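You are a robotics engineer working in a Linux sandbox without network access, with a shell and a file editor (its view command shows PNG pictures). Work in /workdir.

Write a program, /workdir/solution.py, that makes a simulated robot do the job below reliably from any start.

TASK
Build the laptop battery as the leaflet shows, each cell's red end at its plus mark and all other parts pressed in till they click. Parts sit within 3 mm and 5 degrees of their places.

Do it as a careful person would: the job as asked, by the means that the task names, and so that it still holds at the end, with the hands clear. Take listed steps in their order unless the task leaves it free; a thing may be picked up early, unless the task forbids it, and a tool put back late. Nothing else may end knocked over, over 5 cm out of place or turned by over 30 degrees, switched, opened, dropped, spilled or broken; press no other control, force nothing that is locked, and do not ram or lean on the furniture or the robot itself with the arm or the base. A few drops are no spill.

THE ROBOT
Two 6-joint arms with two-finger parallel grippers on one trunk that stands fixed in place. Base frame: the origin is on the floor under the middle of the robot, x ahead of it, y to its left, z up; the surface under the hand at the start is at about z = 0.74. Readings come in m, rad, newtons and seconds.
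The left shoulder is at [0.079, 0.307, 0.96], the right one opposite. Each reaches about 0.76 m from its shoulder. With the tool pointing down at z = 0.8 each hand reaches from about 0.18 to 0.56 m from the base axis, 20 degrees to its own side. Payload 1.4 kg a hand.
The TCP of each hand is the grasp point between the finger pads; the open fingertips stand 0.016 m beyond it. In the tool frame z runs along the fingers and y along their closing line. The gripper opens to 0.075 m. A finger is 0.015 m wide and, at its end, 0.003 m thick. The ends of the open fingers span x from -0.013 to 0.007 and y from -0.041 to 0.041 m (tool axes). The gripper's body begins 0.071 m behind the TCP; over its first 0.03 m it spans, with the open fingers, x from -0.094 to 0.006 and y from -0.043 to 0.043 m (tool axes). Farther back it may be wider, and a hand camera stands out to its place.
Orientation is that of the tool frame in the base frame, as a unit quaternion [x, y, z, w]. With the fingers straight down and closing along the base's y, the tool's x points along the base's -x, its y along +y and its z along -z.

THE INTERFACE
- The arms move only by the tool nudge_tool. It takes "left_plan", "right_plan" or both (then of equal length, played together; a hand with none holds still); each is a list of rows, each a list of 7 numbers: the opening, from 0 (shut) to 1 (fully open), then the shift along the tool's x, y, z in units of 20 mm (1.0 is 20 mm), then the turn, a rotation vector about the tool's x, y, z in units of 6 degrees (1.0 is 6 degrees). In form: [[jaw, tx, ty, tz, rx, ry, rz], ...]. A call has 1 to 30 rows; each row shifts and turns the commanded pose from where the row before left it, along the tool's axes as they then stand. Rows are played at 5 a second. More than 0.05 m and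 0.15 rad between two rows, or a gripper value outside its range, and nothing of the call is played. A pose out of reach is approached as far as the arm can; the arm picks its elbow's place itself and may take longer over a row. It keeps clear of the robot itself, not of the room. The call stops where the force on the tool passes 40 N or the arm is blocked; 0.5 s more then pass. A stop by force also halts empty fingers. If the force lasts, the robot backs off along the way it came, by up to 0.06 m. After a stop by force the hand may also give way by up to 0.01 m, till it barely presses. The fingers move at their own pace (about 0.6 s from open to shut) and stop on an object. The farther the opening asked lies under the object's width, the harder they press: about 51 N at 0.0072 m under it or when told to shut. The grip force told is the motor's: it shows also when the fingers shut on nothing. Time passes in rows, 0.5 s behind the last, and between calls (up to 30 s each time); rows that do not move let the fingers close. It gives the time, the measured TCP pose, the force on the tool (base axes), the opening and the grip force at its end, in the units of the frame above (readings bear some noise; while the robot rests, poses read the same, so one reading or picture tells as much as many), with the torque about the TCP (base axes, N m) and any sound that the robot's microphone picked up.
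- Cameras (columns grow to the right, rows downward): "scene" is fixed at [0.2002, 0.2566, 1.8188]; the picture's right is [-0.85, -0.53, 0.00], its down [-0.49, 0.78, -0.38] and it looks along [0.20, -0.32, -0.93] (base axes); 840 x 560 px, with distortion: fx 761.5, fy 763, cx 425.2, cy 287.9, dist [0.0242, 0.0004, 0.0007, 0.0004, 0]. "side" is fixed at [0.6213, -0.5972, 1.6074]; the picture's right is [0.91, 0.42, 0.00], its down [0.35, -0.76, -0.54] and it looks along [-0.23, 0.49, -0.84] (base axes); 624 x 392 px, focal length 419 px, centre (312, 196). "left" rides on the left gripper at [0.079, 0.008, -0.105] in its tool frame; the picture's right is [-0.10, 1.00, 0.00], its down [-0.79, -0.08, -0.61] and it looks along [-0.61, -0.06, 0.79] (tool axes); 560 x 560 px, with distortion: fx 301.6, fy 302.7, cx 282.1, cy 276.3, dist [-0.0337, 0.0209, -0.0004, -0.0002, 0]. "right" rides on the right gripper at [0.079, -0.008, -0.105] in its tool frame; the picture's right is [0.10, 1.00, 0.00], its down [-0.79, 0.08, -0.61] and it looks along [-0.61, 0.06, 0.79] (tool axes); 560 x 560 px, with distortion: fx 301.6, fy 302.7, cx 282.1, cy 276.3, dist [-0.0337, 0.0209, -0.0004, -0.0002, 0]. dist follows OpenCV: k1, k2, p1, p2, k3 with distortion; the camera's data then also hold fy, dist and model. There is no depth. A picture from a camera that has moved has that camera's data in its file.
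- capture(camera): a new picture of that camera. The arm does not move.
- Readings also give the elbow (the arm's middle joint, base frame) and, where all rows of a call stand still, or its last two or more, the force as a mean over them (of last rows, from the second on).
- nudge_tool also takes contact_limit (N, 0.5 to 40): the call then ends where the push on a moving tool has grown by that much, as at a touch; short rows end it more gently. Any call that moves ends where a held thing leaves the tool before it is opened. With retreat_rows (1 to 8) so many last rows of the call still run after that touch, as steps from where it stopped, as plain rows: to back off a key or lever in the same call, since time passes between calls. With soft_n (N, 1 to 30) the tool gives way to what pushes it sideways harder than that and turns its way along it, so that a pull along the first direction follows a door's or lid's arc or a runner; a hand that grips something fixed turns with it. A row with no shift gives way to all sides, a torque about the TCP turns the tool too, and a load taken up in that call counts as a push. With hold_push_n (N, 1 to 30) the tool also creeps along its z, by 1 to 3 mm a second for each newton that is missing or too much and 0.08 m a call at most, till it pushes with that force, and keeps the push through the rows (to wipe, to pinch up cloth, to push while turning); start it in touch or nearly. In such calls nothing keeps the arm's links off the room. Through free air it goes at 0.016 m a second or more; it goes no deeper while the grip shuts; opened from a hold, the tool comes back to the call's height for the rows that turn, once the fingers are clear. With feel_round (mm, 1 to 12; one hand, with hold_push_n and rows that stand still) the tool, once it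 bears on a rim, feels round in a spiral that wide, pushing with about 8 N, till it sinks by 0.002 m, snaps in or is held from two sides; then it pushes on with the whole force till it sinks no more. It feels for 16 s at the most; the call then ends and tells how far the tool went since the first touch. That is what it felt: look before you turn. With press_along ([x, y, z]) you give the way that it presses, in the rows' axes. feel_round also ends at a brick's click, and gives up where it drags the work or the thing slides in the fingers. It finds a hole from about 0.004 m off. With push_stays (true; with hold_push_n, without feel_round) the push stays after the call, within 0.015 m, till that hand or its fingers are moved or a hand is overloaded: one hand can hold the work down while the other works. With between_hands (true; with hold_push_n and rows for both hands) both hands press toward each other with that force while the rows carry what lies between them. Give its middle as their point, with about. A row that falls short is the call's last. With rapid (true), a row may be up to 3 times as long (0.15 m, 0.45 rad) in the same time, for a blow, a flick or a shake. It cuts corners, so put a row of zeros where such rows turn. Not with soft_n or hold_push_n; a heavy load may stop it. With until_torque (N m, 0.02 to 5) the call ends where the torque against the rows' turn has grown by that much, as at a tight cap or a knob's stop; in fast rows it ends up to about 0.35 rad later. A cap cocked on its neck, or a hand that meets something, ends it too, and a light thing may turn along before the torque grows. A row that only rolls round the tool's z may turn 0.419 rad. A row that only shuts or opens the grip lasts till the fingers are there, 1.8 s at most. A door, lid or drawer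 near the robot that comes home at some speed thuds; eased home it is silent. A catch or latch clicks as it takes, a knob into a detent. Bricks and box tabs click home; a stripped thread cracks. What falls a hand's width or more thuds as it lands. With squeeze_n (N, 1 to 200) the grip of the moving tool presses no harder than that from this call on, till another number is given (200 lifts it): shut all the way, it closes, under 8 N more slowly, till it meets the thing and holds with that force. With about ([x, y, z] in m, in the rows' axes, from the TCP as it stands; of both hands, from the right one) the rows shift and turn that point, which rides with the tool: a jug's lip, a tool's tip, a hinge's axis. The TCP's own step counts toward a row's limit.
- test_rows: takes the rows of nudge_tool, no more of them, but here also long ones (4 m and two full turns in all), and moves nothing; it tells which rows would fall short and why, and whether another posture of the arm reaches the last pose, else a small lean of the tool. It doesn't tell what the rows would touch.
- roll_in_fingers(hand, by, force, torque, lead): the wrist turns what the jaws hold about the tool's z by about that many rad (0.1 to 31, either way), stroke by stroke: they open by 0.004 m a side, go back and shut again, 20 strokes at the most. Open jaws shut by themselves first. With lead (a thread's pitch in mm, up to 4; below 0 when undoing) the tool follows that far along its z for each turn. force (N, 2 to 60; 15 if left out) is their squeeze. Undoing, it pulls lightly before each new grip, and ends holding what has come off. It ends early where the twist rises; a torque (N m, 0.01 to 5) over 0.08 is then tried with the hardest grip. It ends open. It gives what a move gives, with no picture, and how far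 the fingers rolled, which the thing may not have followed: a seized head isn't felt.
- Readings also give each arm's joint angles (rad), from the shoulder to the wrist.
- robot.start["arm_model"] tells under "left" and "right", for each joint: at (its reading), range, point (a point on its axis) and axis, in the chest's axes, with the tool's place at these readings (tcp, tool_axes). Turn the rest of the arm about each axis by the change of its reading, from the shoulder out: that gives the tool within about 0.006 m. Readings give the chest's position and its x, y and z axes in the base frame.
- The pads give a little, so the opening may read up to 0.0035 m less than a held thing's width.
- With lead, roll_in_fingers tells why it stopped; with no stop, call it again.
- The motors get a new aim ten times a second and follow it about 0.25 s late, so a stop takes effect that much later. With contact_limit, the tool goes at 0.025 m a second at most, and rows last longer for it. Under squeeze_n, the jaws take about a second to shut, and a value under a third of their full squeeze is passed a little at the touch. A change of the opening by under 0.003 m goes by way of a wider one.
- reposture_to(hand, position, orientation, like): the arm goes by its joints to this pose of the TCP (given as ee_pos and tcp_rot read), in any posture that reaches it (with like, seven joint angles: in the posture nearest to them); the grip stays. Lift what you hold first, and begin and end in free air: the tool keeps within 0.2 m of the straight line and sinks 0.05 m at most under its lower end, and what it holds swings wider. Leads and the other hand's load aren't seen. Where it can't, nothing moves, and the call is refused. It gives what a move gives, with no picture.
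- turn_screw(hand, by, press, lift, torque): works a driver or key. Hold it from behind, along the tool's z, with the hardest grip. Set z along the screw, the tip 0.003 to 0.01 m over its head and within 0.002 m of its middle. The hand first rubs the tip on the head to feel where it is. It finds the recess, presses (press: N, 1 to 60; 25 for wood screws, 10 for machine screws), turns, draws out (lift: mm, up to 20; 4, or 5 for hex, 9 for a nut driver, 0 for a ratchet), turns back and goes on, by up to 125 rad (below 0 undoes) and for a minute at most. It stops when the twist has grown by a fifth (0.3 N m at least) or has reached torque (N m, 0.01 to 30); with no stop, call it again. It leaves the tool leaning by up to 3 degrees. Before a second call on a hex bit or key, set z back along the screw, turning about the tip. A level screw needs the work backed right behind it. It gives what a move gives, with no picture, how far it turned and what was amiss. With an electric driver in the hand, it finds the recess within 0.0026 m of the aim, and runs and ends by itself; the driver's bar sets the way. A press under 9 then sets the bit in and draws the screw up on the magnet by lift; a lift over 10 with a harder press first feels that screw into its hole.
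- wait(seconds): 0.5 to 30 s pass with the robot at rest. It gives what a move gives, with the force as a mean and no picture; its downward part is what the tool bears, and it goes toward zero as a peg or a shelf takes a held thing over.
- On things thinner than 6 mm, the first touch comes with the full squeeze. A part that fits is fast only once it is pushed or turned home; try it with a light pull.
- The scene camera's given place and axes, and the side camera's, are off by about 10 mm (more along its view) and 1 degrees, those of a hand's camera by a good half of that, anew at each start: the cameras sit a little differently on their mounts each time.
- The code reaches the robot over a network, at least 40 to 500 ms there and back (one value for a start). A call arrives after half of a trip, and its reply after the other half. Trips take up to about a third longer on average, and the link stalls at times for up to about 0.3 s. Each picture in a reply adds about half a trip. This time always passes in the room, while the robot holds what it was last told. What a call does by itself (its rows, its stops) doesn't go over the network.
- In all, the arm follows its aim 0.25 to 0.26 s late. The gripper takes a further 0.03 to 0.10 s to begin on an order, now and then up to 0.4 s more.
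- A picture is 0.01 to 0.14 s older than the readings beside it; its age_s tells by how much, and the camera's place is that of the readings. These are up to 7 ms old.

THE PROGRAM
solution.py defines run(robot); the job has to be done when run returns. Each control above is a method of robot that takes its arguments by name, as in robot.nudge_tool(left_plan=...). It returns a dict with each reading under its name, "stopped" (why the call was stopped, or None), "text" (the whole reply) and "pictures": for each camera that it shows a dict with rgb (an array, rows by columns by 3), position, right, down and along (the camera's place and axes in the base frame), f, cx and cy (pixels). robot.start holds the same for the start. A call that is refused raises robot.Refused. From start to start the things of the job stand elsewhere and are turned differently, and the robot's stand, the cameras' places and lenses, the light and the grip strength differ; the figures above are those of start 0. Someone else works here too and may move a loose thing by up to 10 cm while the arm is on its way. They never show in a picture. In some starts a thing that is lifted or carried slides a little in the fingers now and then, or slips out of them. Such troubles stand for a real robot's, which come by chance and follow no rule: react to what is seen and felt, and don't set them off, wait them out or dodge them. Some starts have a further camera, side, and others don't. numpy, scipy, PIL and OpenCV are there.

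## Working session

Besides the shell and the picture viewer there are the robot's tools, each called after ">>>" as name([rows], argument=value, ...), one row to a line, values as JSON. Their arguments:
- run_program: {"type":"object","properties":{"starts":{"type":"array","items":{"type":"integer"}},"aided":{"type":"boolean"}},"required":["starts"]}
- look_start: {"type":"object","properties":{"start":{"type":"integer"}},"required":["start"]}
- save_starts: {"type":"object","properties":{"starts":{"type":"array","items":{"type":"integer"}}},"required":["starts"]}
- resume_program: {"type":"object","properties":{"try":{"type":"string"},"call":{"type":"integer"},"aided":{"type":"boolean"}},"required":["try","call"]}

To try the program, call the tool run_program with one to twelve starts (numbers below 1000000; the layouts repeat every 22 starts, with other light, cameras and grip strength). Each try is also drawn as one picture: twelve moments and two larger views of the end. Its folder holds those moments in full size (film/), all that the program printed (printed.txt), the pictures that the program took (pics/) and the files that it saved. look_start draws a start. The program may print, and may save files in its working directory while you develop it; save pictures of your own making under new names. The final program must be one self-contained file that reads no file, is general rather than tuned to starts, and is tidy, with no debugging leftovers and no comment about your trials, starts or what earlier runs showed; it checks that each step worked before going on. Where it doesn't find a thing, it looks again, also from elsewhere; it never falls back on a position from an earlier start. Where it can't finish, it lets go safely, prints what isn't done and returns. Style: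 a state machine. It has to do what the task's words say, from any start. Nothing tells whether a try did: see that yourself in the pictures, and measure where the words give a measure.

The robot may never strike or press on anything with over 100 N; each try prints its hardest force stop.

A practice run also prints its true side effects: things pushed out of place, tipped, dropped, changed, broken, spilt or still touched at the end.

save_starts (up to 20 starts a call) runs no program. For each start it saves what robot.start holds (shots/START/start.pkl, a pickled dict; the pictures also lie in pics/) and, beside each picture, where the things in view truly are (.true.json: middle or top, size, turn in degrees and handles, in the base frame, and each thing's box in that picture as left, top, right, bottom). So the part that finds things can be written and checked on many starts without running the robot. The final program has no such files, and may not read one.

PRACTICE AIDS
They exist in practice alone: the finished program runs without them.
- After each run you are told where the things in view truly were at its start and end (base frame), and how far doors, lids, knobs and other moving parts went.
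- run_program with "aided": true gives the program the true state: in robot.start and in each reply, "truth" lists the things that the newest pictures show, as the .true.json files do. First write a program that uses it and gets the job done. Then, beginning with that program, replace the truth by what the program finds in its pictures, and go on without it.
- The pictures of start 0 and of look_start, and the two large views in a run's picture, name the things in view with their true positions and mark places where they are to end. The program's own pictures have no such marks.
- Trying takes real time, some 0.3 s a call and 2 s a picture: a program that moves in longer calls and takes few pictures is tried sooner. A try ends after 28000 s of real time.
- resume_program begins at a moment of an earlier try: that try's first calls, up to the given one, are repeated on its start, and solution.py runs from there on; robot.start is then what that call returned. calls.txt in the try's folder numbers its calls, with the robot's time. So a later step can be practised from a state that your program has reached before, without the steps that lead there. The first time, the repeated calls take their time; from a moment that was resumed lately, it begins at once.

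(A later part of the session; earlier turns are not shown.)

```bash
cd /workdir && ls && ls src && wc -l src/*.py && cat src/a_base.py src/b_cam.py
```

```text
cal0.pkl
cams0.pkl
dev.py
exp1.py
exp2.py
geo.py
parts0.pkl
parts1.pkl
peek.py
pics
plot.py
poses0.pkl
runs
sh.py
shots
solution.py
src
start0
t1.py
t2.py
t3.py
traypar.pkl
trays.pkl
v
a_base.py
b_cam.py
c_track.py
d_grip.py
e_parts.py
f_see.py
g_cal.py
h_arm.py
  175 src/a_base.py
   54 src/b_cam.py
  203 src/c_track.py
   82 src/d_grip.py
   69 src/e_parts.py
   58 src/f_see.py
  136 src/g_cal.py
  183 src/h_arm.py
  960 total
import math
import time

import cv2
import numpy as np
from scipy.optimize import least_squares
from scipy.spatial.transform import Rotation

MM = 0.001
DEGREE = math.pi / 180
UP = np.array([0.0, 0.0, 1.0])


# ---------------------------------------------------------------- geometry

def unit(v):
    v = np.asarray(v, float)
    return v / np.linalg.norm(v, axis=-1, keepdims=True)


def rot(vec):
    return cv2.Rodrigues(np.asarray(vec, float).reshape(3, 1))[0]


def rotvec(R):
    return Rotation.from_matrix(R).as_rotvec()


def rot_z(a):
    return rot([0.0, 0.0, a])


def pose(R=None, p=(0.0, 0.0, 0.0)):
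    T = np.eye(4)
    if R is not None:
        T[:3, :3] = R
    T[:3, 3] = p
    return T


def inv(T):
    return pose(T[:3, :3].T, -T[:3, :3].T @ T[:3, 3])


def apply(T, P):
    return np.asarray(P, float) @ T[:3, :3].T + T[:3, 3]


def shifted(T, d):
    return pose(T[:3, :3], T[:3, 3] + np.asarray(d, float))


def twist(x):
    return pose(rot(x[3:]), x[:3])


def untwist(T):
    return np.r_[T[:3, 3], rotvec(T[:3, :3])]


def doubt(*sizes):
    """The covariance of a pose from three deviations in mm and three in degrees."""
    return np.diag((np.array(sizes, float) * ([MM] * 3 + [DEGREE] * 3)) ** 2)


def carry(T):
    """The matrix that takes a small motion (shift, turn) from the frame T into the frame that T is given in."""
    R, out = T[:3, :3], np.zeros((6, 6))
    out[:3, :3] = out[3:, 3:] = R
    out[:3, 3:] = np.cross(T[:3, 3], R.T).T
    return out


def yaw_of(T):
    return math.atan2(T[1, 0], T[0, 0])


def wrap(a, period=2 * math.pi):
    return (a + period / 2) % period - period / 2


def gap(A, B):
    """Distance and angle between two poses."""
    return np.linalg.norm(A[:3, 3] - B[:3, 3]), np.linalg.norm(rotvec(A[:3, :3].T @ B[:3, :3]))


def blend(A, B, s):
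    turn = rotvec(A[:3, :3].T @ B[:3, :3])
    return pose(A[:3, :3] @ rot(s * turn), A[:3, 3] + s * (B[:3, 3] - A[:3, 3]))


class Kinematics:
    """Forward and inverse kinematics of one arm, from robot.start["arm_model"]."""

    JOINTS = [0, 1, 3, 4, 5, 6]

    def __init__(self, model, chest):
        pick = self.JOINTS
        self.at = np.array(model["at"])[pick]
        self.low, self.high = np.array(model["range"])[pick].T
        self.points = apply(chest, np.array(model["point"])[pick])
        self.axes = unit(np.array(model["axis"])[pick] @ chest[:3, :3].T)
        u, _, vt = np.linalg.svd(np.array(model["tool_axes"]).T)
        self.tool = chest @ pose(u @ vt, model["tcp"])
        P, A = self.points, self.axes
        along = np.linalg.lstsq(np.c_[A[4], -A[5]], P[5] - P[4], rcond=None)[0]
        wrist = P[5] + along[1] * A[5]
        self.wrist_in_tool = apply(inv(self.tool), wrist)
        self.base = P[0]
        out = unit(np.cross(A[1], UP))
        self.azimuth = math.atan2(out[1], out[0])
        flat = [complex((p - P[0]) @ out, p[2]) for p in (P[1], P[2], P[3], wrist)]
        self.shoulder = flat[0]
        self.links = np.diff(flat)
        self.lean = math.asin(self.tool[:3, 2] @ A[1])
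        self.heading = complex(self.tool[:3, 2] @ out, self.tool[2, 2])
        self.heading /= abs(self.heading)
        self.lean_sign = np.sign(np.cross(A[4], self.tool[:3, 2]) @ A[1])
        self.roll_sign = np.sign(A[5] @ self.tool[:3, 2])
        self.roll = math.atan2(A[1] @ self.tool[:3, 0], A[1] @ self.tool[:3, 1])

    def frames(self, q):
        """The motion of each link away from the model's posture."""
        T, out = np.eye(4), []
        for p, a, d in zip(self.points, self.axes, q - self.at):
            R = rot(a * d)
            T = T @ pose(R, p - R @ p)
            out.append(T)
        return out

    def forward(self, q):
        return self.frames(q)[-1] @ self.tool

    def jacobian(self, q):
        frames = self.frames(q)
        tip = (frames[-1] @ self.tool)[:3, 3]
        axes = np.array([F[:3, :3] @ a for F, a in zip(frames, self.axes)])
        points = np.array([apply(F, p) for F, p in zip(frames, self.points)])
        return np.c_[np.cross(axes, tip - points), axes].T

    def solve(self, T):
        """Joint angles for a stack of poses, and how much room (rad) is left to the nearest limit."""
        R = T[..., :3, :3]
        w = R @ self.wrist_in_tool + T[..., :3, 3]
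        d = w - self.base
        azimuth = np.arctan2(d[..., 1], d[..., 0])
        out = np.stack([np.cos(azimuth), np.sin(azimuth), 0 * azimuth], -1)
        side = np.stack([-np.sin(azimuth), np.cos(azimuth), 0 * azimuth], -1)
        z = R[..., 2]
        heading = (z * out).sum(-1) + 1j * z[..., 2]
        turn = heading / np.maximum(abs(heading), 1e-9) / self.heading
        reach = np.hypot(d[..., 0], d[..., 1]) + 1j * w[..., 2] - turn * self.links[2] - self.shoulder
        a, b = abs(self.links[:2])
        cosine = (abs(reach) ** 2 - a * a - b * b) / (2 * a * b)
        bend = np.arccos(np.clip(cosine, -1, 1))
        upper = np.angle(reach) + np.arctan2(b * np.sin(bend), a + b * np.cos(bend))
        first = wrap(np.angle(self.links[0]) - upper)
        second = wrap(np.angle(self.links[1]) - upper + bend)
        lean = np.arcsin(np.clip((z * side).sum(-1), -1, 1))
        roll = np.arctan2((side * R[..., 0]).sum(-1), (side * R[..., 1]).sum(-1))
        q = self.at + np.stack([self.axes[0, 2] * (azimuth - self.azimuth), first, second - first,
                                wrap(-np.angle(turn) - second), self.lean_sign * (lean - self.lean),
                                self.roll_sign * (roll - self.roll)], -1)
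        q[..., 5] = wrap(q[..., 5])
        room = np.minimum(q - self.low, self.high - q).min(-1)
        return q, np.minimum(room, np.where(cosine < 1, bend - 0.15, 0.85 - cosine))

    def inverse(self, T):
        """Joint angles for one pose, polished on the full model."""
        q, room = self.solve(T)
        if room > 0:
            now = self.forward(q)
            miss = np.r_[T[:3, 3] - now[:3, 3], rotvec(T[:3, :3] @ now[:3, :3].T)]
            q = q + np.linalg.solve(self.jacobian(q), miss)
        return q, float(room)


# ---------------------------------------------------------------- cameras

class View:
    """One picture with its lens and the camera's pose T (columns: right, down, along)."""

    def __init__(self, picture):
        self.rgb = np.ascontiguousarray(picture["rgb"])
        self.height, self.width = self.rgb.shape[:2]
        self.tone = np.sqrt(self.rgb.astype(np.float32) + 4)
        self.hidden = np.zeros((self.height, self.width), bool)
        u, _, vt = np.linalg.svd(np.array([picture[k] for k in ("right", "down", "along")], float).T)
        self.told = pose(u @ vt, picture["position"])
        self.T = self.told.copy()
        self.focal = np.array([picture["f"], picture.get("fy", picture["f"])], float)
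        self.centre = np.array([picture["cx"], picture["cy"]], float)
        self.dist = np.array(picture.get("dist", np.zeros(5)), float)

    def _distort(self, xy):
        k1, k2, p1, p2, k3 = self.dist
        x, y = xy[..., 0], xy[..., 1]
        r2 = np.minimum(x * x + y * y, 4.0)
        s = 1 + r2 * (k1 + r2 * (k2 + r2 * k3))
        return np.stack([x * s + 2 * p1 * x * y + p2 * (r2 + 2 * x * x),
                         y * s + 2 * p2 * x * y + p1 * (r2 + 2 * y * y)], -1)

    def pixels(self, C):
        """Pixels of points given in the camera's own frame."""
        return self._distort(C[..., :2] / np.maximum(C[..., 2:], 1e-3)) * self.focal + self.centre

    def project(self, P):
        return self.pixels(apply(inv(self.T), P))

    def sights(self, uv):
        """Lines of sight (z = 1) of pixels, in the camera's own frame."""
        goal = (np.asarray(uv, float) - self.centre) / self.focal
        xy = goal.copy()
        for _ in range(6):
            xy += goal - self._distort(xy)
        return np.concatenate([xy, np.ones(xy.shape[:-1] + (1,))], -1)

    def on_plane(self, uv, z):
        rays = self.sights(uv) @ self.T[:3, :3].T
        return self.T[:3, 3] + rays * ((z - self.T[2, 3]) / np.minimum(rays[..., 2], -1e-3))[..., None]

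    def inside(self, uv, margin=0):
        return ((uv >= margin) & (uv <= (self.width - 1 - margin, self.height - 1 - margin))).all(-1)

    def clear(self, uv):
        """Which pixels lie in the picture and show no part of the gripper."""
        ok = self.inside(uv, 5)
        ok[ok] = ~self.hidden[np.round(uv[ok, 1]).astype(int), np.round(uv[ok, 0]).astype(int)]
        return ok
```

```bash
cd /workdir && cat src/c_track.py src/d_grip.py src/e_parts.py src/f_see.py
```

```text
# ---------------------------------------------------------------- model fitting

COLOURS = {
    "tray": (70, 68, 70), "rim": (92, 90, 100), "jig": (185, 180, 168), "plus": (215, 85, 70), "minus": (205, 200, 200),
    "orange": (190, 112, 62), "steel": (110, 130, 135), "board": (62, 112, 82), "chip": (62, 60, 56),
    "white": (205, 200, 197), "gold": (140, 112, 75), "blue": (65, 100, 160), "lamp": (185, 210, 175),
    "yellow": (200, 160, 55), "green": (62, 150, 105), "red": (175, 65, 62), "lid": (54, 53, 54), "hole": (18, 22, 30),
    "label": (200, 197, 195), "grey": (135, 132, 138), "mat": (80, 110, 138),
}
SIDE_SHADE = np.array([0.46, 0.50, 0.62])


class Shape:
    """Boxes (colour, x0, x1, y0, y1, z0, z1), in mm; if round, the rods along x that fill them."""

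    def __init__(self, solids, round_=False, spacing=1.5):
        box = np.array([s[1:] for s in solids], float).reshape(-1, 3, 2) * MM
        self.low, self.high = box.min(2), box.max(2)
        self.colours = np.array([COLOURS[s[0]] for s in solids], float)
        self.round = round_
        self.least, self.most = self.low.min(0), self.high.max(0)
        self.size = self.most - self.least
        self.corners = np.array([[x, y, z] for x in (0, 1) for y in (0, 1) for z in (0, 1)]) * self.size + self.least
        rows = []
        for i, size in enumerate(self.high - self.low):
            for axis in np.nonzero(size > 1.2 * MM)[0]:
                b, c = (axis + 1) % 3, (axis + 2) % 3
                n = max(1, round(size[axis] / MM / spacing))
                for u in (0, 1)[int(size[b] < 0.3 * MM):]:
                    for w in (0, 1)[int(size[c] < 0.3 * MM):]:
                        rows += [(i, axis, *np.roll([(k + 0.5) / n, u, w], axis)) for k in range(n)]
        rows = np.array(rows)
        self.solid, self.axis, self.share = rows[:, 0].astype(int), rows[:, 1].astype(int), rows[:, 2:]
        self.points = self.low[self.solid] + self.share * (self.high - self.low)[self.solid]

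    def edges(self, eye):
        """Points on the edges and outlines as seen from eye, and the edges' directions."""
        if not self.round:
            return self.points, np.eye(3)[self.axis]
        points, ways = [], []
        a = np.linspace(0, 2 * math.pi, 40, endpoint=False)
        for low, high in zip(self.low, self.high):
            r = high[1]
            for x in (low[0], high[0]):
                points.append(np.c_[x + 0 * a, r * np.cos(a), r * np.sin(a)])
                ways.append(np.c_[0 * a, -np.sin(a), np.cos(a)])
            xs = np.arange(low[0] + MM, high[0] - 0.5 * MM, 2 * MM)
            for side in (-1, 1):
                b = math.atan2(eye[2], eye[1]) + side * math.acos(min(1.0, r / math.hypot(eye[1], eye[2])))
                points.append(np.c_[xs, 0 * xs + r * math.cos(b), 0 * xs + r * math.sin(b)])
                ways.append(np.tile([1.0, 0.0, 0.0], (len(xs), 1)))
        return np.vstack(points), np.vstack(ways)

    def cast(self, eye, rays):
        """Distance (in ray lengths), solid and axis of the face that each ray meets first."""
        rays = np.where(abs(rays) < 1e-9, 1e-9, rays).astype(np.float32)
        low, high = (self.low - eye).astype(np.float32), (self.high - eye).astype(np.float32)
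        enter, leave = [], []
        for k in range(1 if self.round else 3):
            a, b = low[:, k] / rays[:, k:k + 1], high[:, k] / rays[:, k:k + 1]
            enter.append(np.minimum(a, b))
            leave.append(np.maximum(a, b))
        if self.round:
            a = (rays[:, 1:].astype(float) ** 2).sum(1)[:, None]
            b = (rays[:, 1:] @ eye[1:])[:, None]
            square = b * b - a * (eye[1:] @ eye[1:] - self.high[:, 1] ** 2)
            root = np.sqrt(np.maximum(square, 0))
            enter.append((-b - root) / a)
            leave.append(np.where(square > 0, (root - b) / a, -1))
        near, far = enter[0], leave[0]
        for a, b in zip(enter[1:], leave[1:]):
            near, far = np.maximum(near, a), np.minimum(far, b)
        near = np.where((far >= near) & (near > 0), near, np.inf)
        rows, solid = np.arange(len(rays)), near.argmin(1)
        return near[rows, solid], solid, np.argmax([e[rows, solid] for e in enter], 0)


def cast(view, bodies, sights):
    """For lines of sight of a view: depth, number of the face met (-1: none) and its likely colour."""
    depth, face, colour = np.full(len(sights), np.inf), np.full(len(sights), -1), np.zeros((len(sights), 3))
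    for number, (shape, T) in enumerate(bodies):
        D = inv(T) @ view.T
        eye, rays = D[:3, 3], sights @ D[:3, :3].T
        safe = np.where(abs(rays) < 1e-9, 1e-9, rays)
        a, b = (shape.least - eye) / safe, (shape.most - eye) / safe
        k = np.nonzero(np.minimum(a, b).max(1) <= np.maximum(a, b).min(1))[0]
        if not len(k):
            continue
        t, solid, axis = shape.cast(eye, rays[k])
        first = t < depth[k]
        k, t, solid, axis = k[first], t[first], solid[first], axis[first]
        facing = rays[k, axis] < 0
        level = np.maximum(T[2, axis] * np.where(facing, 1, -1), 0)
        if shape.round:
            level = np.where(axis == 1, 0.6, level)
            facing |= axis == 1
        depth[k], face[k] = t, number * 1000 + solid * 6 + axis * 2 + facing
        colour[k] = shape.colours[solid] * (SIDE_SHADE + level[:, None] * (1 - SIDE_SHADE))
    return depth, face, colour


PROFILE = np.arange(-2.75, 2.8, 0.5)


def edge_matches(view, moving, others, reach, learn, most=700):
    """Match the colour profiles across the visible model edges with the picture.

    Gives the edge points, their normals in the picture, and each one's candidate shifts and their merits."""
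    bodies = moving + others
    points, ways = [], []
    for shape, T in moving:
        P, W = shape.edges(apply(inv(T), view.T[:3, 3]))
        points.append(apply(T, P))
        ways.append(W @ T[:3, :3].T)
    points, ways = np.vstack(points), np.vstack(ways)
    C = apply(inv(view.T), points)
    uv = view.pixels(C)
    k = np.nonzero((C[:, 2] > 0.03) & view.clear(uv))[0]
    k = k[np.random.default_rng(0).permutation(len(k))[:5 * most]]
    k = k[cast(view, bodies, C[k] / C[k, 2:])[0] > C[k, 2] - 0.4 * MM]
    along = view.project(points[k] + 1e-4 * ways[k]) - uv[k]
    along /= np.maximum(np.linalg.norm(along, axis=1, keepdims=True), 1e-9)
    k, along = k[:most], along[:most]
    if len(k) < 6:
        return None
    points, uv, normal = points[k], uv[k], np.c_[-along[:, 1], along[:, 0]]
    spots = uv[:, None] + PROFILE[:, None] * normal[:, None]
    _, face, colour = cast(view, bodies, view.sights(spots.reshape(-1, 2)))
    face, colour = face.reshape(len(k), -1), np.sqrt(colour.reshape(len(k), -1, 3) + 4)

    steps = int(2 * reach) + 1
    offsets = np.arange(-steps - 5.5, steps + 6) * 0.5
    seen = 0
    for side in (-1, 0, 1):
        at = (uv[:, None] + side * along[:, None] + offsets[:, None] * normal[:, None]).astype(np.float32)
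        seen = seen + cv2.remap(view.tone, at[..., 0], at[..., 1], cv2.INTER_LINEAR,
                                borderMode=cv2.BORDER_REPLICATE) / 3
    here = seen[:, steps:steps + len(PROFILE)]
    if learn:
        padded = np.pad(face, ((0, 0), (2, 2)), mode="edge")
        core = (padded[:, :-4] == face) & (padded[:, 4:] == face) & (padded[:, 3:-1] == face)
        for f in np.unique(face[core]):
            if f >= 0 and (core & (face == f)).sum() >= 6:
                colour[face == f] = np.median(here[core & (face == f)], 0)
    behind = np.where((PROFILE < 0)[None, :, None], seen[:, None, 0], seen[:, None, -1])
    if learn:
        behind = np.where((PROFILE < 0)[None, :, None], here[:, None, 0], here[:, None, -1])
    colour = np.where((face < 0)[..., None], behind, colour)
    model = (colour + 0.5 * (np.r_["1", colour[:, :1], colour[:, :-1]] + np.r_["1", colour[:, 1:], colour[:, -1:]])) / 2
    model -= model.mean(1, keepdims=True)
    energy = (model ** 2).sum((1, 2))
    real = (energy > 1.5) & (abs(colour[:, 5] - colour[:, 6]).sum(1) > 0.4)
    if real.sum() < 6:
        return None
    windows = np.lib.stride_tricks.sliding_window_view(seen[real], len(PROFILE), axis=1)
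    windows = windows - windows.mean(3, keepdims=True)
    product = np.einsum("nsck,nkc->ns", windows, model[real])
    energy = energy[real, None]
    match = product / np.sqrt(energy * ((windows ** 2).sum((2, 3)) + 0.6 + 0.04 * energy))
    a, b, c = product[:, :-2], product[:, 1:-1], product[:, 2:]
    shift = 0.5 * (np.arange(1 - steps, steps) + np.clip(0.5 * (a - c) / np.minimum(a - 2 * b + c, -1e-6), -1, 1))
    merit = np.where((b > a) & (b >= c), np.clip((match[:, 1:-1] - 0.45) / 0.45, 0, 1) ** 2, 0)
    best = np.argsort(-merit, 1)[:, :4]
    return points[real], normal[real], np.take_along_axis(shift, best, 1), np.take_along_axis(merit, best, 1)


def fit_motion(view, moving, others, frame, spread, reaches, gain=1.0):
    """The rigid motion of the moving bodies that lays their edges on the picture's.

    spread is its prior covariance (shift, turn) in the axes of frame. Gives the motion, the share of
    edge points that match, and the information matrix of the picture alone."""
    x, prior = np.zeros(6), np.linalg.inv(spread)
    share, information, back = 0.0, np.zeros((6, 6)), inv(frame)
    for turn, reach in enumerate(reaches):
        M = frame @ twist(x) @ back
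        found = edge_matches(view, [(s, M @ T) for s, T in moving], others, reach, turn > 0 and reach < 4)
        if found is None:
            return M, 0.0, np.zeros((6, 6))
        points, normal, shift, merit = found
        local, uv = apply(inv(M @ frame), points), view.project(points)
        J = np.stack([((view.project(apply(frame @ twist(x + 1e-5 * e), local)) - uv) * normal).sum(1) / 1e-5
                      for e in np.eye(6)], 1)
        expected = np.zeros(len(J))
        if reach >= 4:
            grid = np.mgrid[-reach:reach + 0.1, -reach:reach + 0.1].reshape(2, -1)
            table = np.arange(-1.5 * reach, 1.5 * reach + 0.6, 0.5)
            votes = (merit[..., None] * np.exp(-0.5 * ((shift[..., None] - table) / (0.8 + reach / 8)) ** 2)).max(1)
            index = np.round((normal @ grid - table[0]) * 2).astype(int)
            score = np.take_along_axis(votes, index, 1).sum(0) * (1 - 0.08 * (grid ** 2).sum(0) / reach ** 2)
            expected = normal @ grid[:, score.argmax()]
        for width in np.geomspace(max(reach / 3, 0.9), 0.6, 8):
            weight = merit * np.exp(-0.5 * ((shift - expected[:, None]) / width) ** 2)
            weight /= weight.sum(1, keepdims=True) + 0.15
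            total = weight.sum(1)
            scale = gain / max(width, 0.8) ** 2
            information = scale * (J * total[:, None]).T @ J
            step = np.linalg.solve(information + prior, scale * J.T @ (weight * shift).sum(1) - prior @ x)
            expected = J @ step
        x += step
        share = float(((merit > 0.25) & (abs(shift - expected[:, None]) < 1.0)).any(1).mean())
    return frame @ twist(x) @ back, share, information


# ---------------------------------------------------------------- the gripper in its own camera

TIP = 16 * MM
FULL_OPENING = 0.075
FINGER_Z = np.array([-62.0, -50.0, -38.0, -11.2, -8.0, 6.0, 12.0, 16.0]) * MM
FINGER_THICK = np.array([27.0, 25.0, 18.6, 7.44, 6.87, 4.4, 3.34, 2.63]) * MM
FINGER_BACK = np.array([-60.0, -52.0, -43.4, -25.1, -22.9, -13.0, -7.1, -3.9]) * MM
FINGER_FRONT = 7 * MM


def finger_section(z):
    return np.interp(z, FINGER_Z, FINGER_THICK), np.interp(z, FINGER_Z, FINGER_BACK)


def finger_outline(opening):
    """Points on the fingers' outlines (tool frame), the outlines' directions, and the way out of the finger."""
    points, ways, outs = [], [], []
    z = np.linspace(15 * MM, -37 * MM, 40)
    thick, back = finger_section(z)
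    for s in (-1, 1):
        lines = [(np.c_[FINGER_FRONT + 0 * z, s * (opening / 2 + thick), z], (0, s, 0)),
                 (np.c_[back, s * opening / 2 + 0 * z, z], (0, -s, 0)),
                 (np.array([[FINGER_FRONT, s * (opening / 2 + t), TIP] for t in np.linspace(0.8, 2, 12) * MM]), (0, 0, 1))]
        for line, out in lines:
            points.append(line)
            ways.append(unit(np.gradient(line, axis=0)))
            outs.append(np.tile(out, (len(line), 1)))
    return np.vstack(points), np.vstack(ways), np.vstack(outs)


def fit_mount(views, mount, opening):
    """The camera's true pose in the tool frame, from the fingers' outline in pictures with one opening."""
    view, tone = views[0], np.mean([v.tone.mean(2) for v in views], 0)
    points, ways, outs = finger_outline(opening)
    x, prior = np.zeros(6), np.diag(1 / np.array([0.006] * 3 + [0.01] * 3) ** 2)

    def place(x):
        return pose(rot(x[3:]) @ mount[:3, :3], mount[:3, 3] + x[:3])

    def pixels(x, P):
        return view.pixels(apply(inv(place(x)), P))

    for turn, reach in enumerate((50, 8, 4, 2, 2)):
        uv = pixels(x, points)
        along = unit(pixels(x, points + 1e-4 * ways) - uv)
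        normal = np.c_[-along[:, 1], along[:, 0]]
        normal *= np.sign(((pixels(x, points + 1e-4 * outs) - uv) * normal).sum(1))[:, None]
        J = np.stack([((pixels(x + 1e-5 * e, points) - uv) * normal).sum(1) / 1e-5 for e in np.eye(6)], 1)
        shifts = np.arange(-reach - 1, reach + 1.01, 0.25)
        at = (uv[:, None] + shifts[:, None] * normal[:, None]).astype(np.float32)
        profile = cv2.remap(tone, at[..., 0], at[..., 1], cv2.INTER_CUBIC)
        dark = np.percentile(cv2.remap(tone, *(uv - 3 * normal).astype(np.float32).T[:, :, None], cv2.INTER_LINEAR), 20)
        rise = (profile[:, 8:] - profile[:, :-8]) * np.clip((dark + 3.0 - profile[:, :-8]) / 1.5, 0, 1)
        if turn == 0:
            grid = np.mgrid[-18:18.1:1.0, -13:13.1:0.8, -20:20.1:1.25].reshape(3, -1) * MM
            soft = cv2.GaussianBlur(np.clip(rise, 0, 2), (0, 1), 5)
            moved = ((view.pixels(apply(inv(mount), points[::2, None] - grid.T)) - uv[::2, None]) * normal[::2, None]).sum(2)
            index = np.clip(np.round((moved + reach) * 4).astype(int), 0, soft.shape[1] - 1)
            x[:3] = grid[:, np.take_along_axis(soft[::2], index, 1).sum(0).argmax()]
            continue
        shift, good, step = shifts[4:-4][rise.argmax(1)], rise.max(1) > 0.6, np.zeros(6)
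        for _ in range(8):
            weight = good / (1 + ((shift - J @ step) / (reach / 5)) ** 2)
            step = np.linalg.solve((J.T * weight) @ J + prior, J.T @ (weight * shift) - prior @ x)
        x += step
    return place(x), float((good & (abs(shift - J @ step) < 0.8)).mean())


def gripper_mask(view, mount, opening):
    """The pixels that the fingers and the gripper's body cover."""
    mask, to_camera = np.zeros((view.height, view.width), np.uint8), inv(mount)
    hulls = [np.array([[x, y, z] for x in (-0.07, 0.008) for y in (-0.07, -0.02, 0.02, 0.07) for z in (-0.06, -0.1)])]
    for s in (-1, 1):
        rings = [[[x, s * (opening / 2 + y), z] for x in (back, FINGER_FRONT) for y in (0, thick)]
                 for z, thick, back in zip(FINGER_Z, FINGER_THICK, FINGER_BACK)]
        hulls += [np.array(a + b) for a, b in zip(rings, rings[1:])]
    for hull in hulls:
        uv = np.clip(view.pixels(apply(to_camera, hull)), -2000, 2000)
        cv2.fillConvexPoly(mask, cv2.convexHull(np.round(uv).astype(np.int32)), 1)
    return cv2.dilate(mask, np.ones((5, 5), np.uint8)) > 0


# ---------------------------------------------------------------- the kit

def tray_shape():
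    """The tray. Origin: between the cell rows on its floor; x to the back, y to the left."""
    solids = [("tray", -22.75, 32.8, -135, 135, -3.65, -0.05),
              ("rim", -22.75, -20.5, -112.1, 112.1, 0, 8.15), ("rim", 30.5, 32.8, -112.1, 112.1, 0, 8.15),
              ("rim", 20.5, 22.6, -109.85, 109.85, 0, 8.15)]
    for y in (-71, 0, 71):
        solids += [("rim", -1.36, 1.36, y - 32.3, y + 32.3, 0, 8.05)]
        for x in (-11, 11):
            solids += [("plus", x - 6.25, x + 6.25, y - 22.4, y - 18.8, -0.05, 0),
                       ("plus", x - 1.8, x + 1.8, y - 26.85, y - 14.35, -0.05, 0),
                       ("minus", x - 1.8, x + 1.8, y + 15.55, y + 25.65, -0.05, 0)]
    solids += [("rim", -20.5, 30.5, s * 109.85, s * 112.1, 0, 8.15) for s in (-1, 1)]
    return Shape(solids, spacing=2.0)


def jig_shape():
    """The jig, in the frame of a tray that lies midway between its stops."""
    solids = [("jig", -33.55, 43.55, -145.9, 145.9, -4.0, -3.65),
              ("jig", -29.3, -25.2, -60.8, 60.8, -3.65, 0.6), ("jig", 35.2, 39.3, -60.8, 60.8, -3.65, 0.6)]
    solids += [("jig", -7.5, 17.5, s * 137.25, s * 141.7, -3.65, 0.6) for s in (-1, 1)]
    return Shape(solids, spacing=2.0)


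def block_shape(colour, size, marks=None):
    """A block about its middle, less its rounded edges; marks: colour, count, pitch, length, width on top, height."""
    x, y, z = (np.array(size) - 0.7) / 2
    solids = [(colour, -x, x, -y, y, -z, z)]
    if marks:
        ink, count, pitch, length, width, height = marks
        for at in (np.arange(count) - (count - 1) / 2) * pitch:
            solids += [(ink, at - length / 2, at + length / 2, -y - 0.2, y + 0.2, -height / 2, height / 2)]
            if width:
                solids += [(ink, at - length / 2, at + length / 2, -width / 2, width / 2, z + 0.1, z + 0.2)]
    return Shape(solids, spacing=1.0)


def lid_shape():
    """The lid about the middle of its height; its windows lie on the side of +y."""
    top, skirt = 7.25, -4.4
    solids = [("lid", -112.2, 112.2, -27.8, 27.8, skirt, top), ("label", -54.8, 54.8, -20.8, 9.3, top, top + 0.05),
              ("hole", -12.5, 24.7, 17.7, 24.2, top, top + 0.05), ("hole", 40.0, 63.4, 18.7, 23.2, top, top + 0.05)]
    for s in (-1, 1):
        solids += [("lid", s * 112.2, s * 114.3, -9.8, 9.8, -top, -0.3)]
        solids += [("lid", s * 69.4, s * 89.3, u * 27.8, u * 29.8, -top, -0.3) for u in (-1, 1)]
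    return Shape(solids, spacing=2.0)


class Kind:
    """A sort of part. Its frame: origin in the middle, x along its length, z up when it is fitted."""

    def __init__(self, name, size, colour=None, marks=None, shape=None):
        self.name, self.size = name, np.array(size) * MM
        self.shape = shape or block_shape(colour, size, marks)


TRAY, JIG = tray_shape(), jig_shape()
PLATE = Kind("contact plate", (40, 5, 18), "orange", ("steel", 1, 0, 33.5, 0, 9))
BOARD = Kind("protection board", (80, 7, 16), "board", ("chip", 4, 17.25, 10.8, 4.8, 5.6))
CONNECTOR = Kind("connector block", (38, 7, 18), "white", ("gold", 8, 4.4, 1.3, 4.5, 6))
GAUGE = Kind("charge gauge", (26, 7, 17), "blue", ("lamp", 5, 4.6, 2.2, 4.9, 6))
SENSOR = Kind("heat sensor", (16, 7, 17), "yellow", ("chip", 1, 0, 4.8, 4.8, 5.6))
TAB = Kind("locking tab", (30, 14, 16), "red")
PAD = Kind("grey pad", (20, 11.2, 8), "grey")
LID = Kind("lid", (224.4, 55.6, 14.5), shape=lid_shape())
CELL = Kind("cell", (65, 18, 18), shape=Shape([("green", -32.2, 23.6, -9, 9, -9, 9), ("red", 23.6, 32.2, -9.1, 9.1, -9.1, 9.1)], True))


# ---------------------------------------------------------------- finding things

TABLE_Z = 0.74
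TRAY_FLOOR = 9.4 * MM
AREA = (0.10, 0.86, -0.52, 0.56)


def area_grid(cell):
    xs, ys = np.arange(AREA[0], AREA[1], cell), np.arange(AREA[2], AREA[3], cell)
    return np.stack(np.meshgrid(xs, ys, indexing="ij"), -1)


def from_above(view, grid, z, image=None):
    """The picture laid on the level z, and where it shows that level."""
    C = apply(inv(view.T), np.concatenate([grid, np.full(grid.shape[:-1] + (1,), z)], -1))
    uv = view.pixels(C).astype(np.float32)
    ok = (C[..., 2] > 0.03) & (abs(C[..., :2]).max(-1) < 1.1 * C[..., 2]) & view.clear(uv)
    return cv2.remap(view.tone if image is None else image, uv[..., 0], uv[..., 1], cv2.INTER_LINEAR), ok


def find_tray(view):
    """The tray's likeliest pose in a picture, and the share of its edges that match there."""
    cell, z = 2.5 * MM, TABLE_Z + TRAY_FLOOR
    grid = area_grid(cell)
    top, ok = from_above(view, grid, z, cv2.GaussianBlur(view.tone, (0, 0), 0.8))
    top[~ok] = np.sqrt(COLOURS["mat"])
    span = np.arange(-62, 63) * cell
    eye = np.array([0.0, 0.0, 5.0])
    spots = np.stack(np.meshgrid(span, span, [0.0], indexing="ij"), -1).reshape(-1, 3)
    depth, solid, _ = TRAY.cast(eye, spots - eye)
    drawn = np.sqrt(np.where(np.isfinite(depth)[:, None], TRAY.colours[solid], COLOURS["mat"])).astype(np.float32)
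    drawn = cv2.GaussianBlur(drawn.reshape(125, 125, 3), (0, 0), 0.8)
    inner = (abs(spots - (0.005, 0, 0)) <= (0.046, 0.154, 1)).all(1).reshape(125, 125).astype(np.float32)

    def contrast(image):
        return image - cv2.GaussianBlur(image, (0, 0), 5)

    top, drawn = contrast(top), contrast(drawn) * inner[..., None]
    energy, scored = (top ** 2).sum(2), []
    for degrees in range(0, 180, 4):
        turn = cv2.getRotationMatrix2D((62, 62), degrees, 1)
        pattern, window = cv2.warpAffine(drawn, turn, (125, 125)), cv2.warpAffine(inner, turn, (125, 125))
        score = cv2.matchTemplate(top, pattern, cv2.TM_CCORR) / np.sqrt(cv2.matchTemplate(energy, window, cv2.TM_CCORR) + 500)
        i, j = np.unravel_index(score.argmax(), score.shape)
        scored.append((score[i, j], degrees, grid[i + 62, j + 62]))
    _, degrees, at = max(scored, key=lambda s: s[0])
    fits = []
    for flip in (0, math.pi):
        R = rot_z(math.radians(degrees) + flip)
        T = pose(R, np.r_[at, z] + (R[:, 0] * -0.01 if flip else 0))
        for _ in range(2):
            T = fit_motion(view, [(TRAY, T)], [], T, doubt(5, 5, 5, 0.6, 0.6, 3), [6, 3, 2])[0] @ T
        share = fit_motion(view, [(TRAY, T)], [], T, doubt(1, 1, 1, 0.2, 0.2, 0.2), [2])[1]
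        fits.append((share, T))
    share, T = max(fits, key=lambda f: f[0])
    return T, share
```

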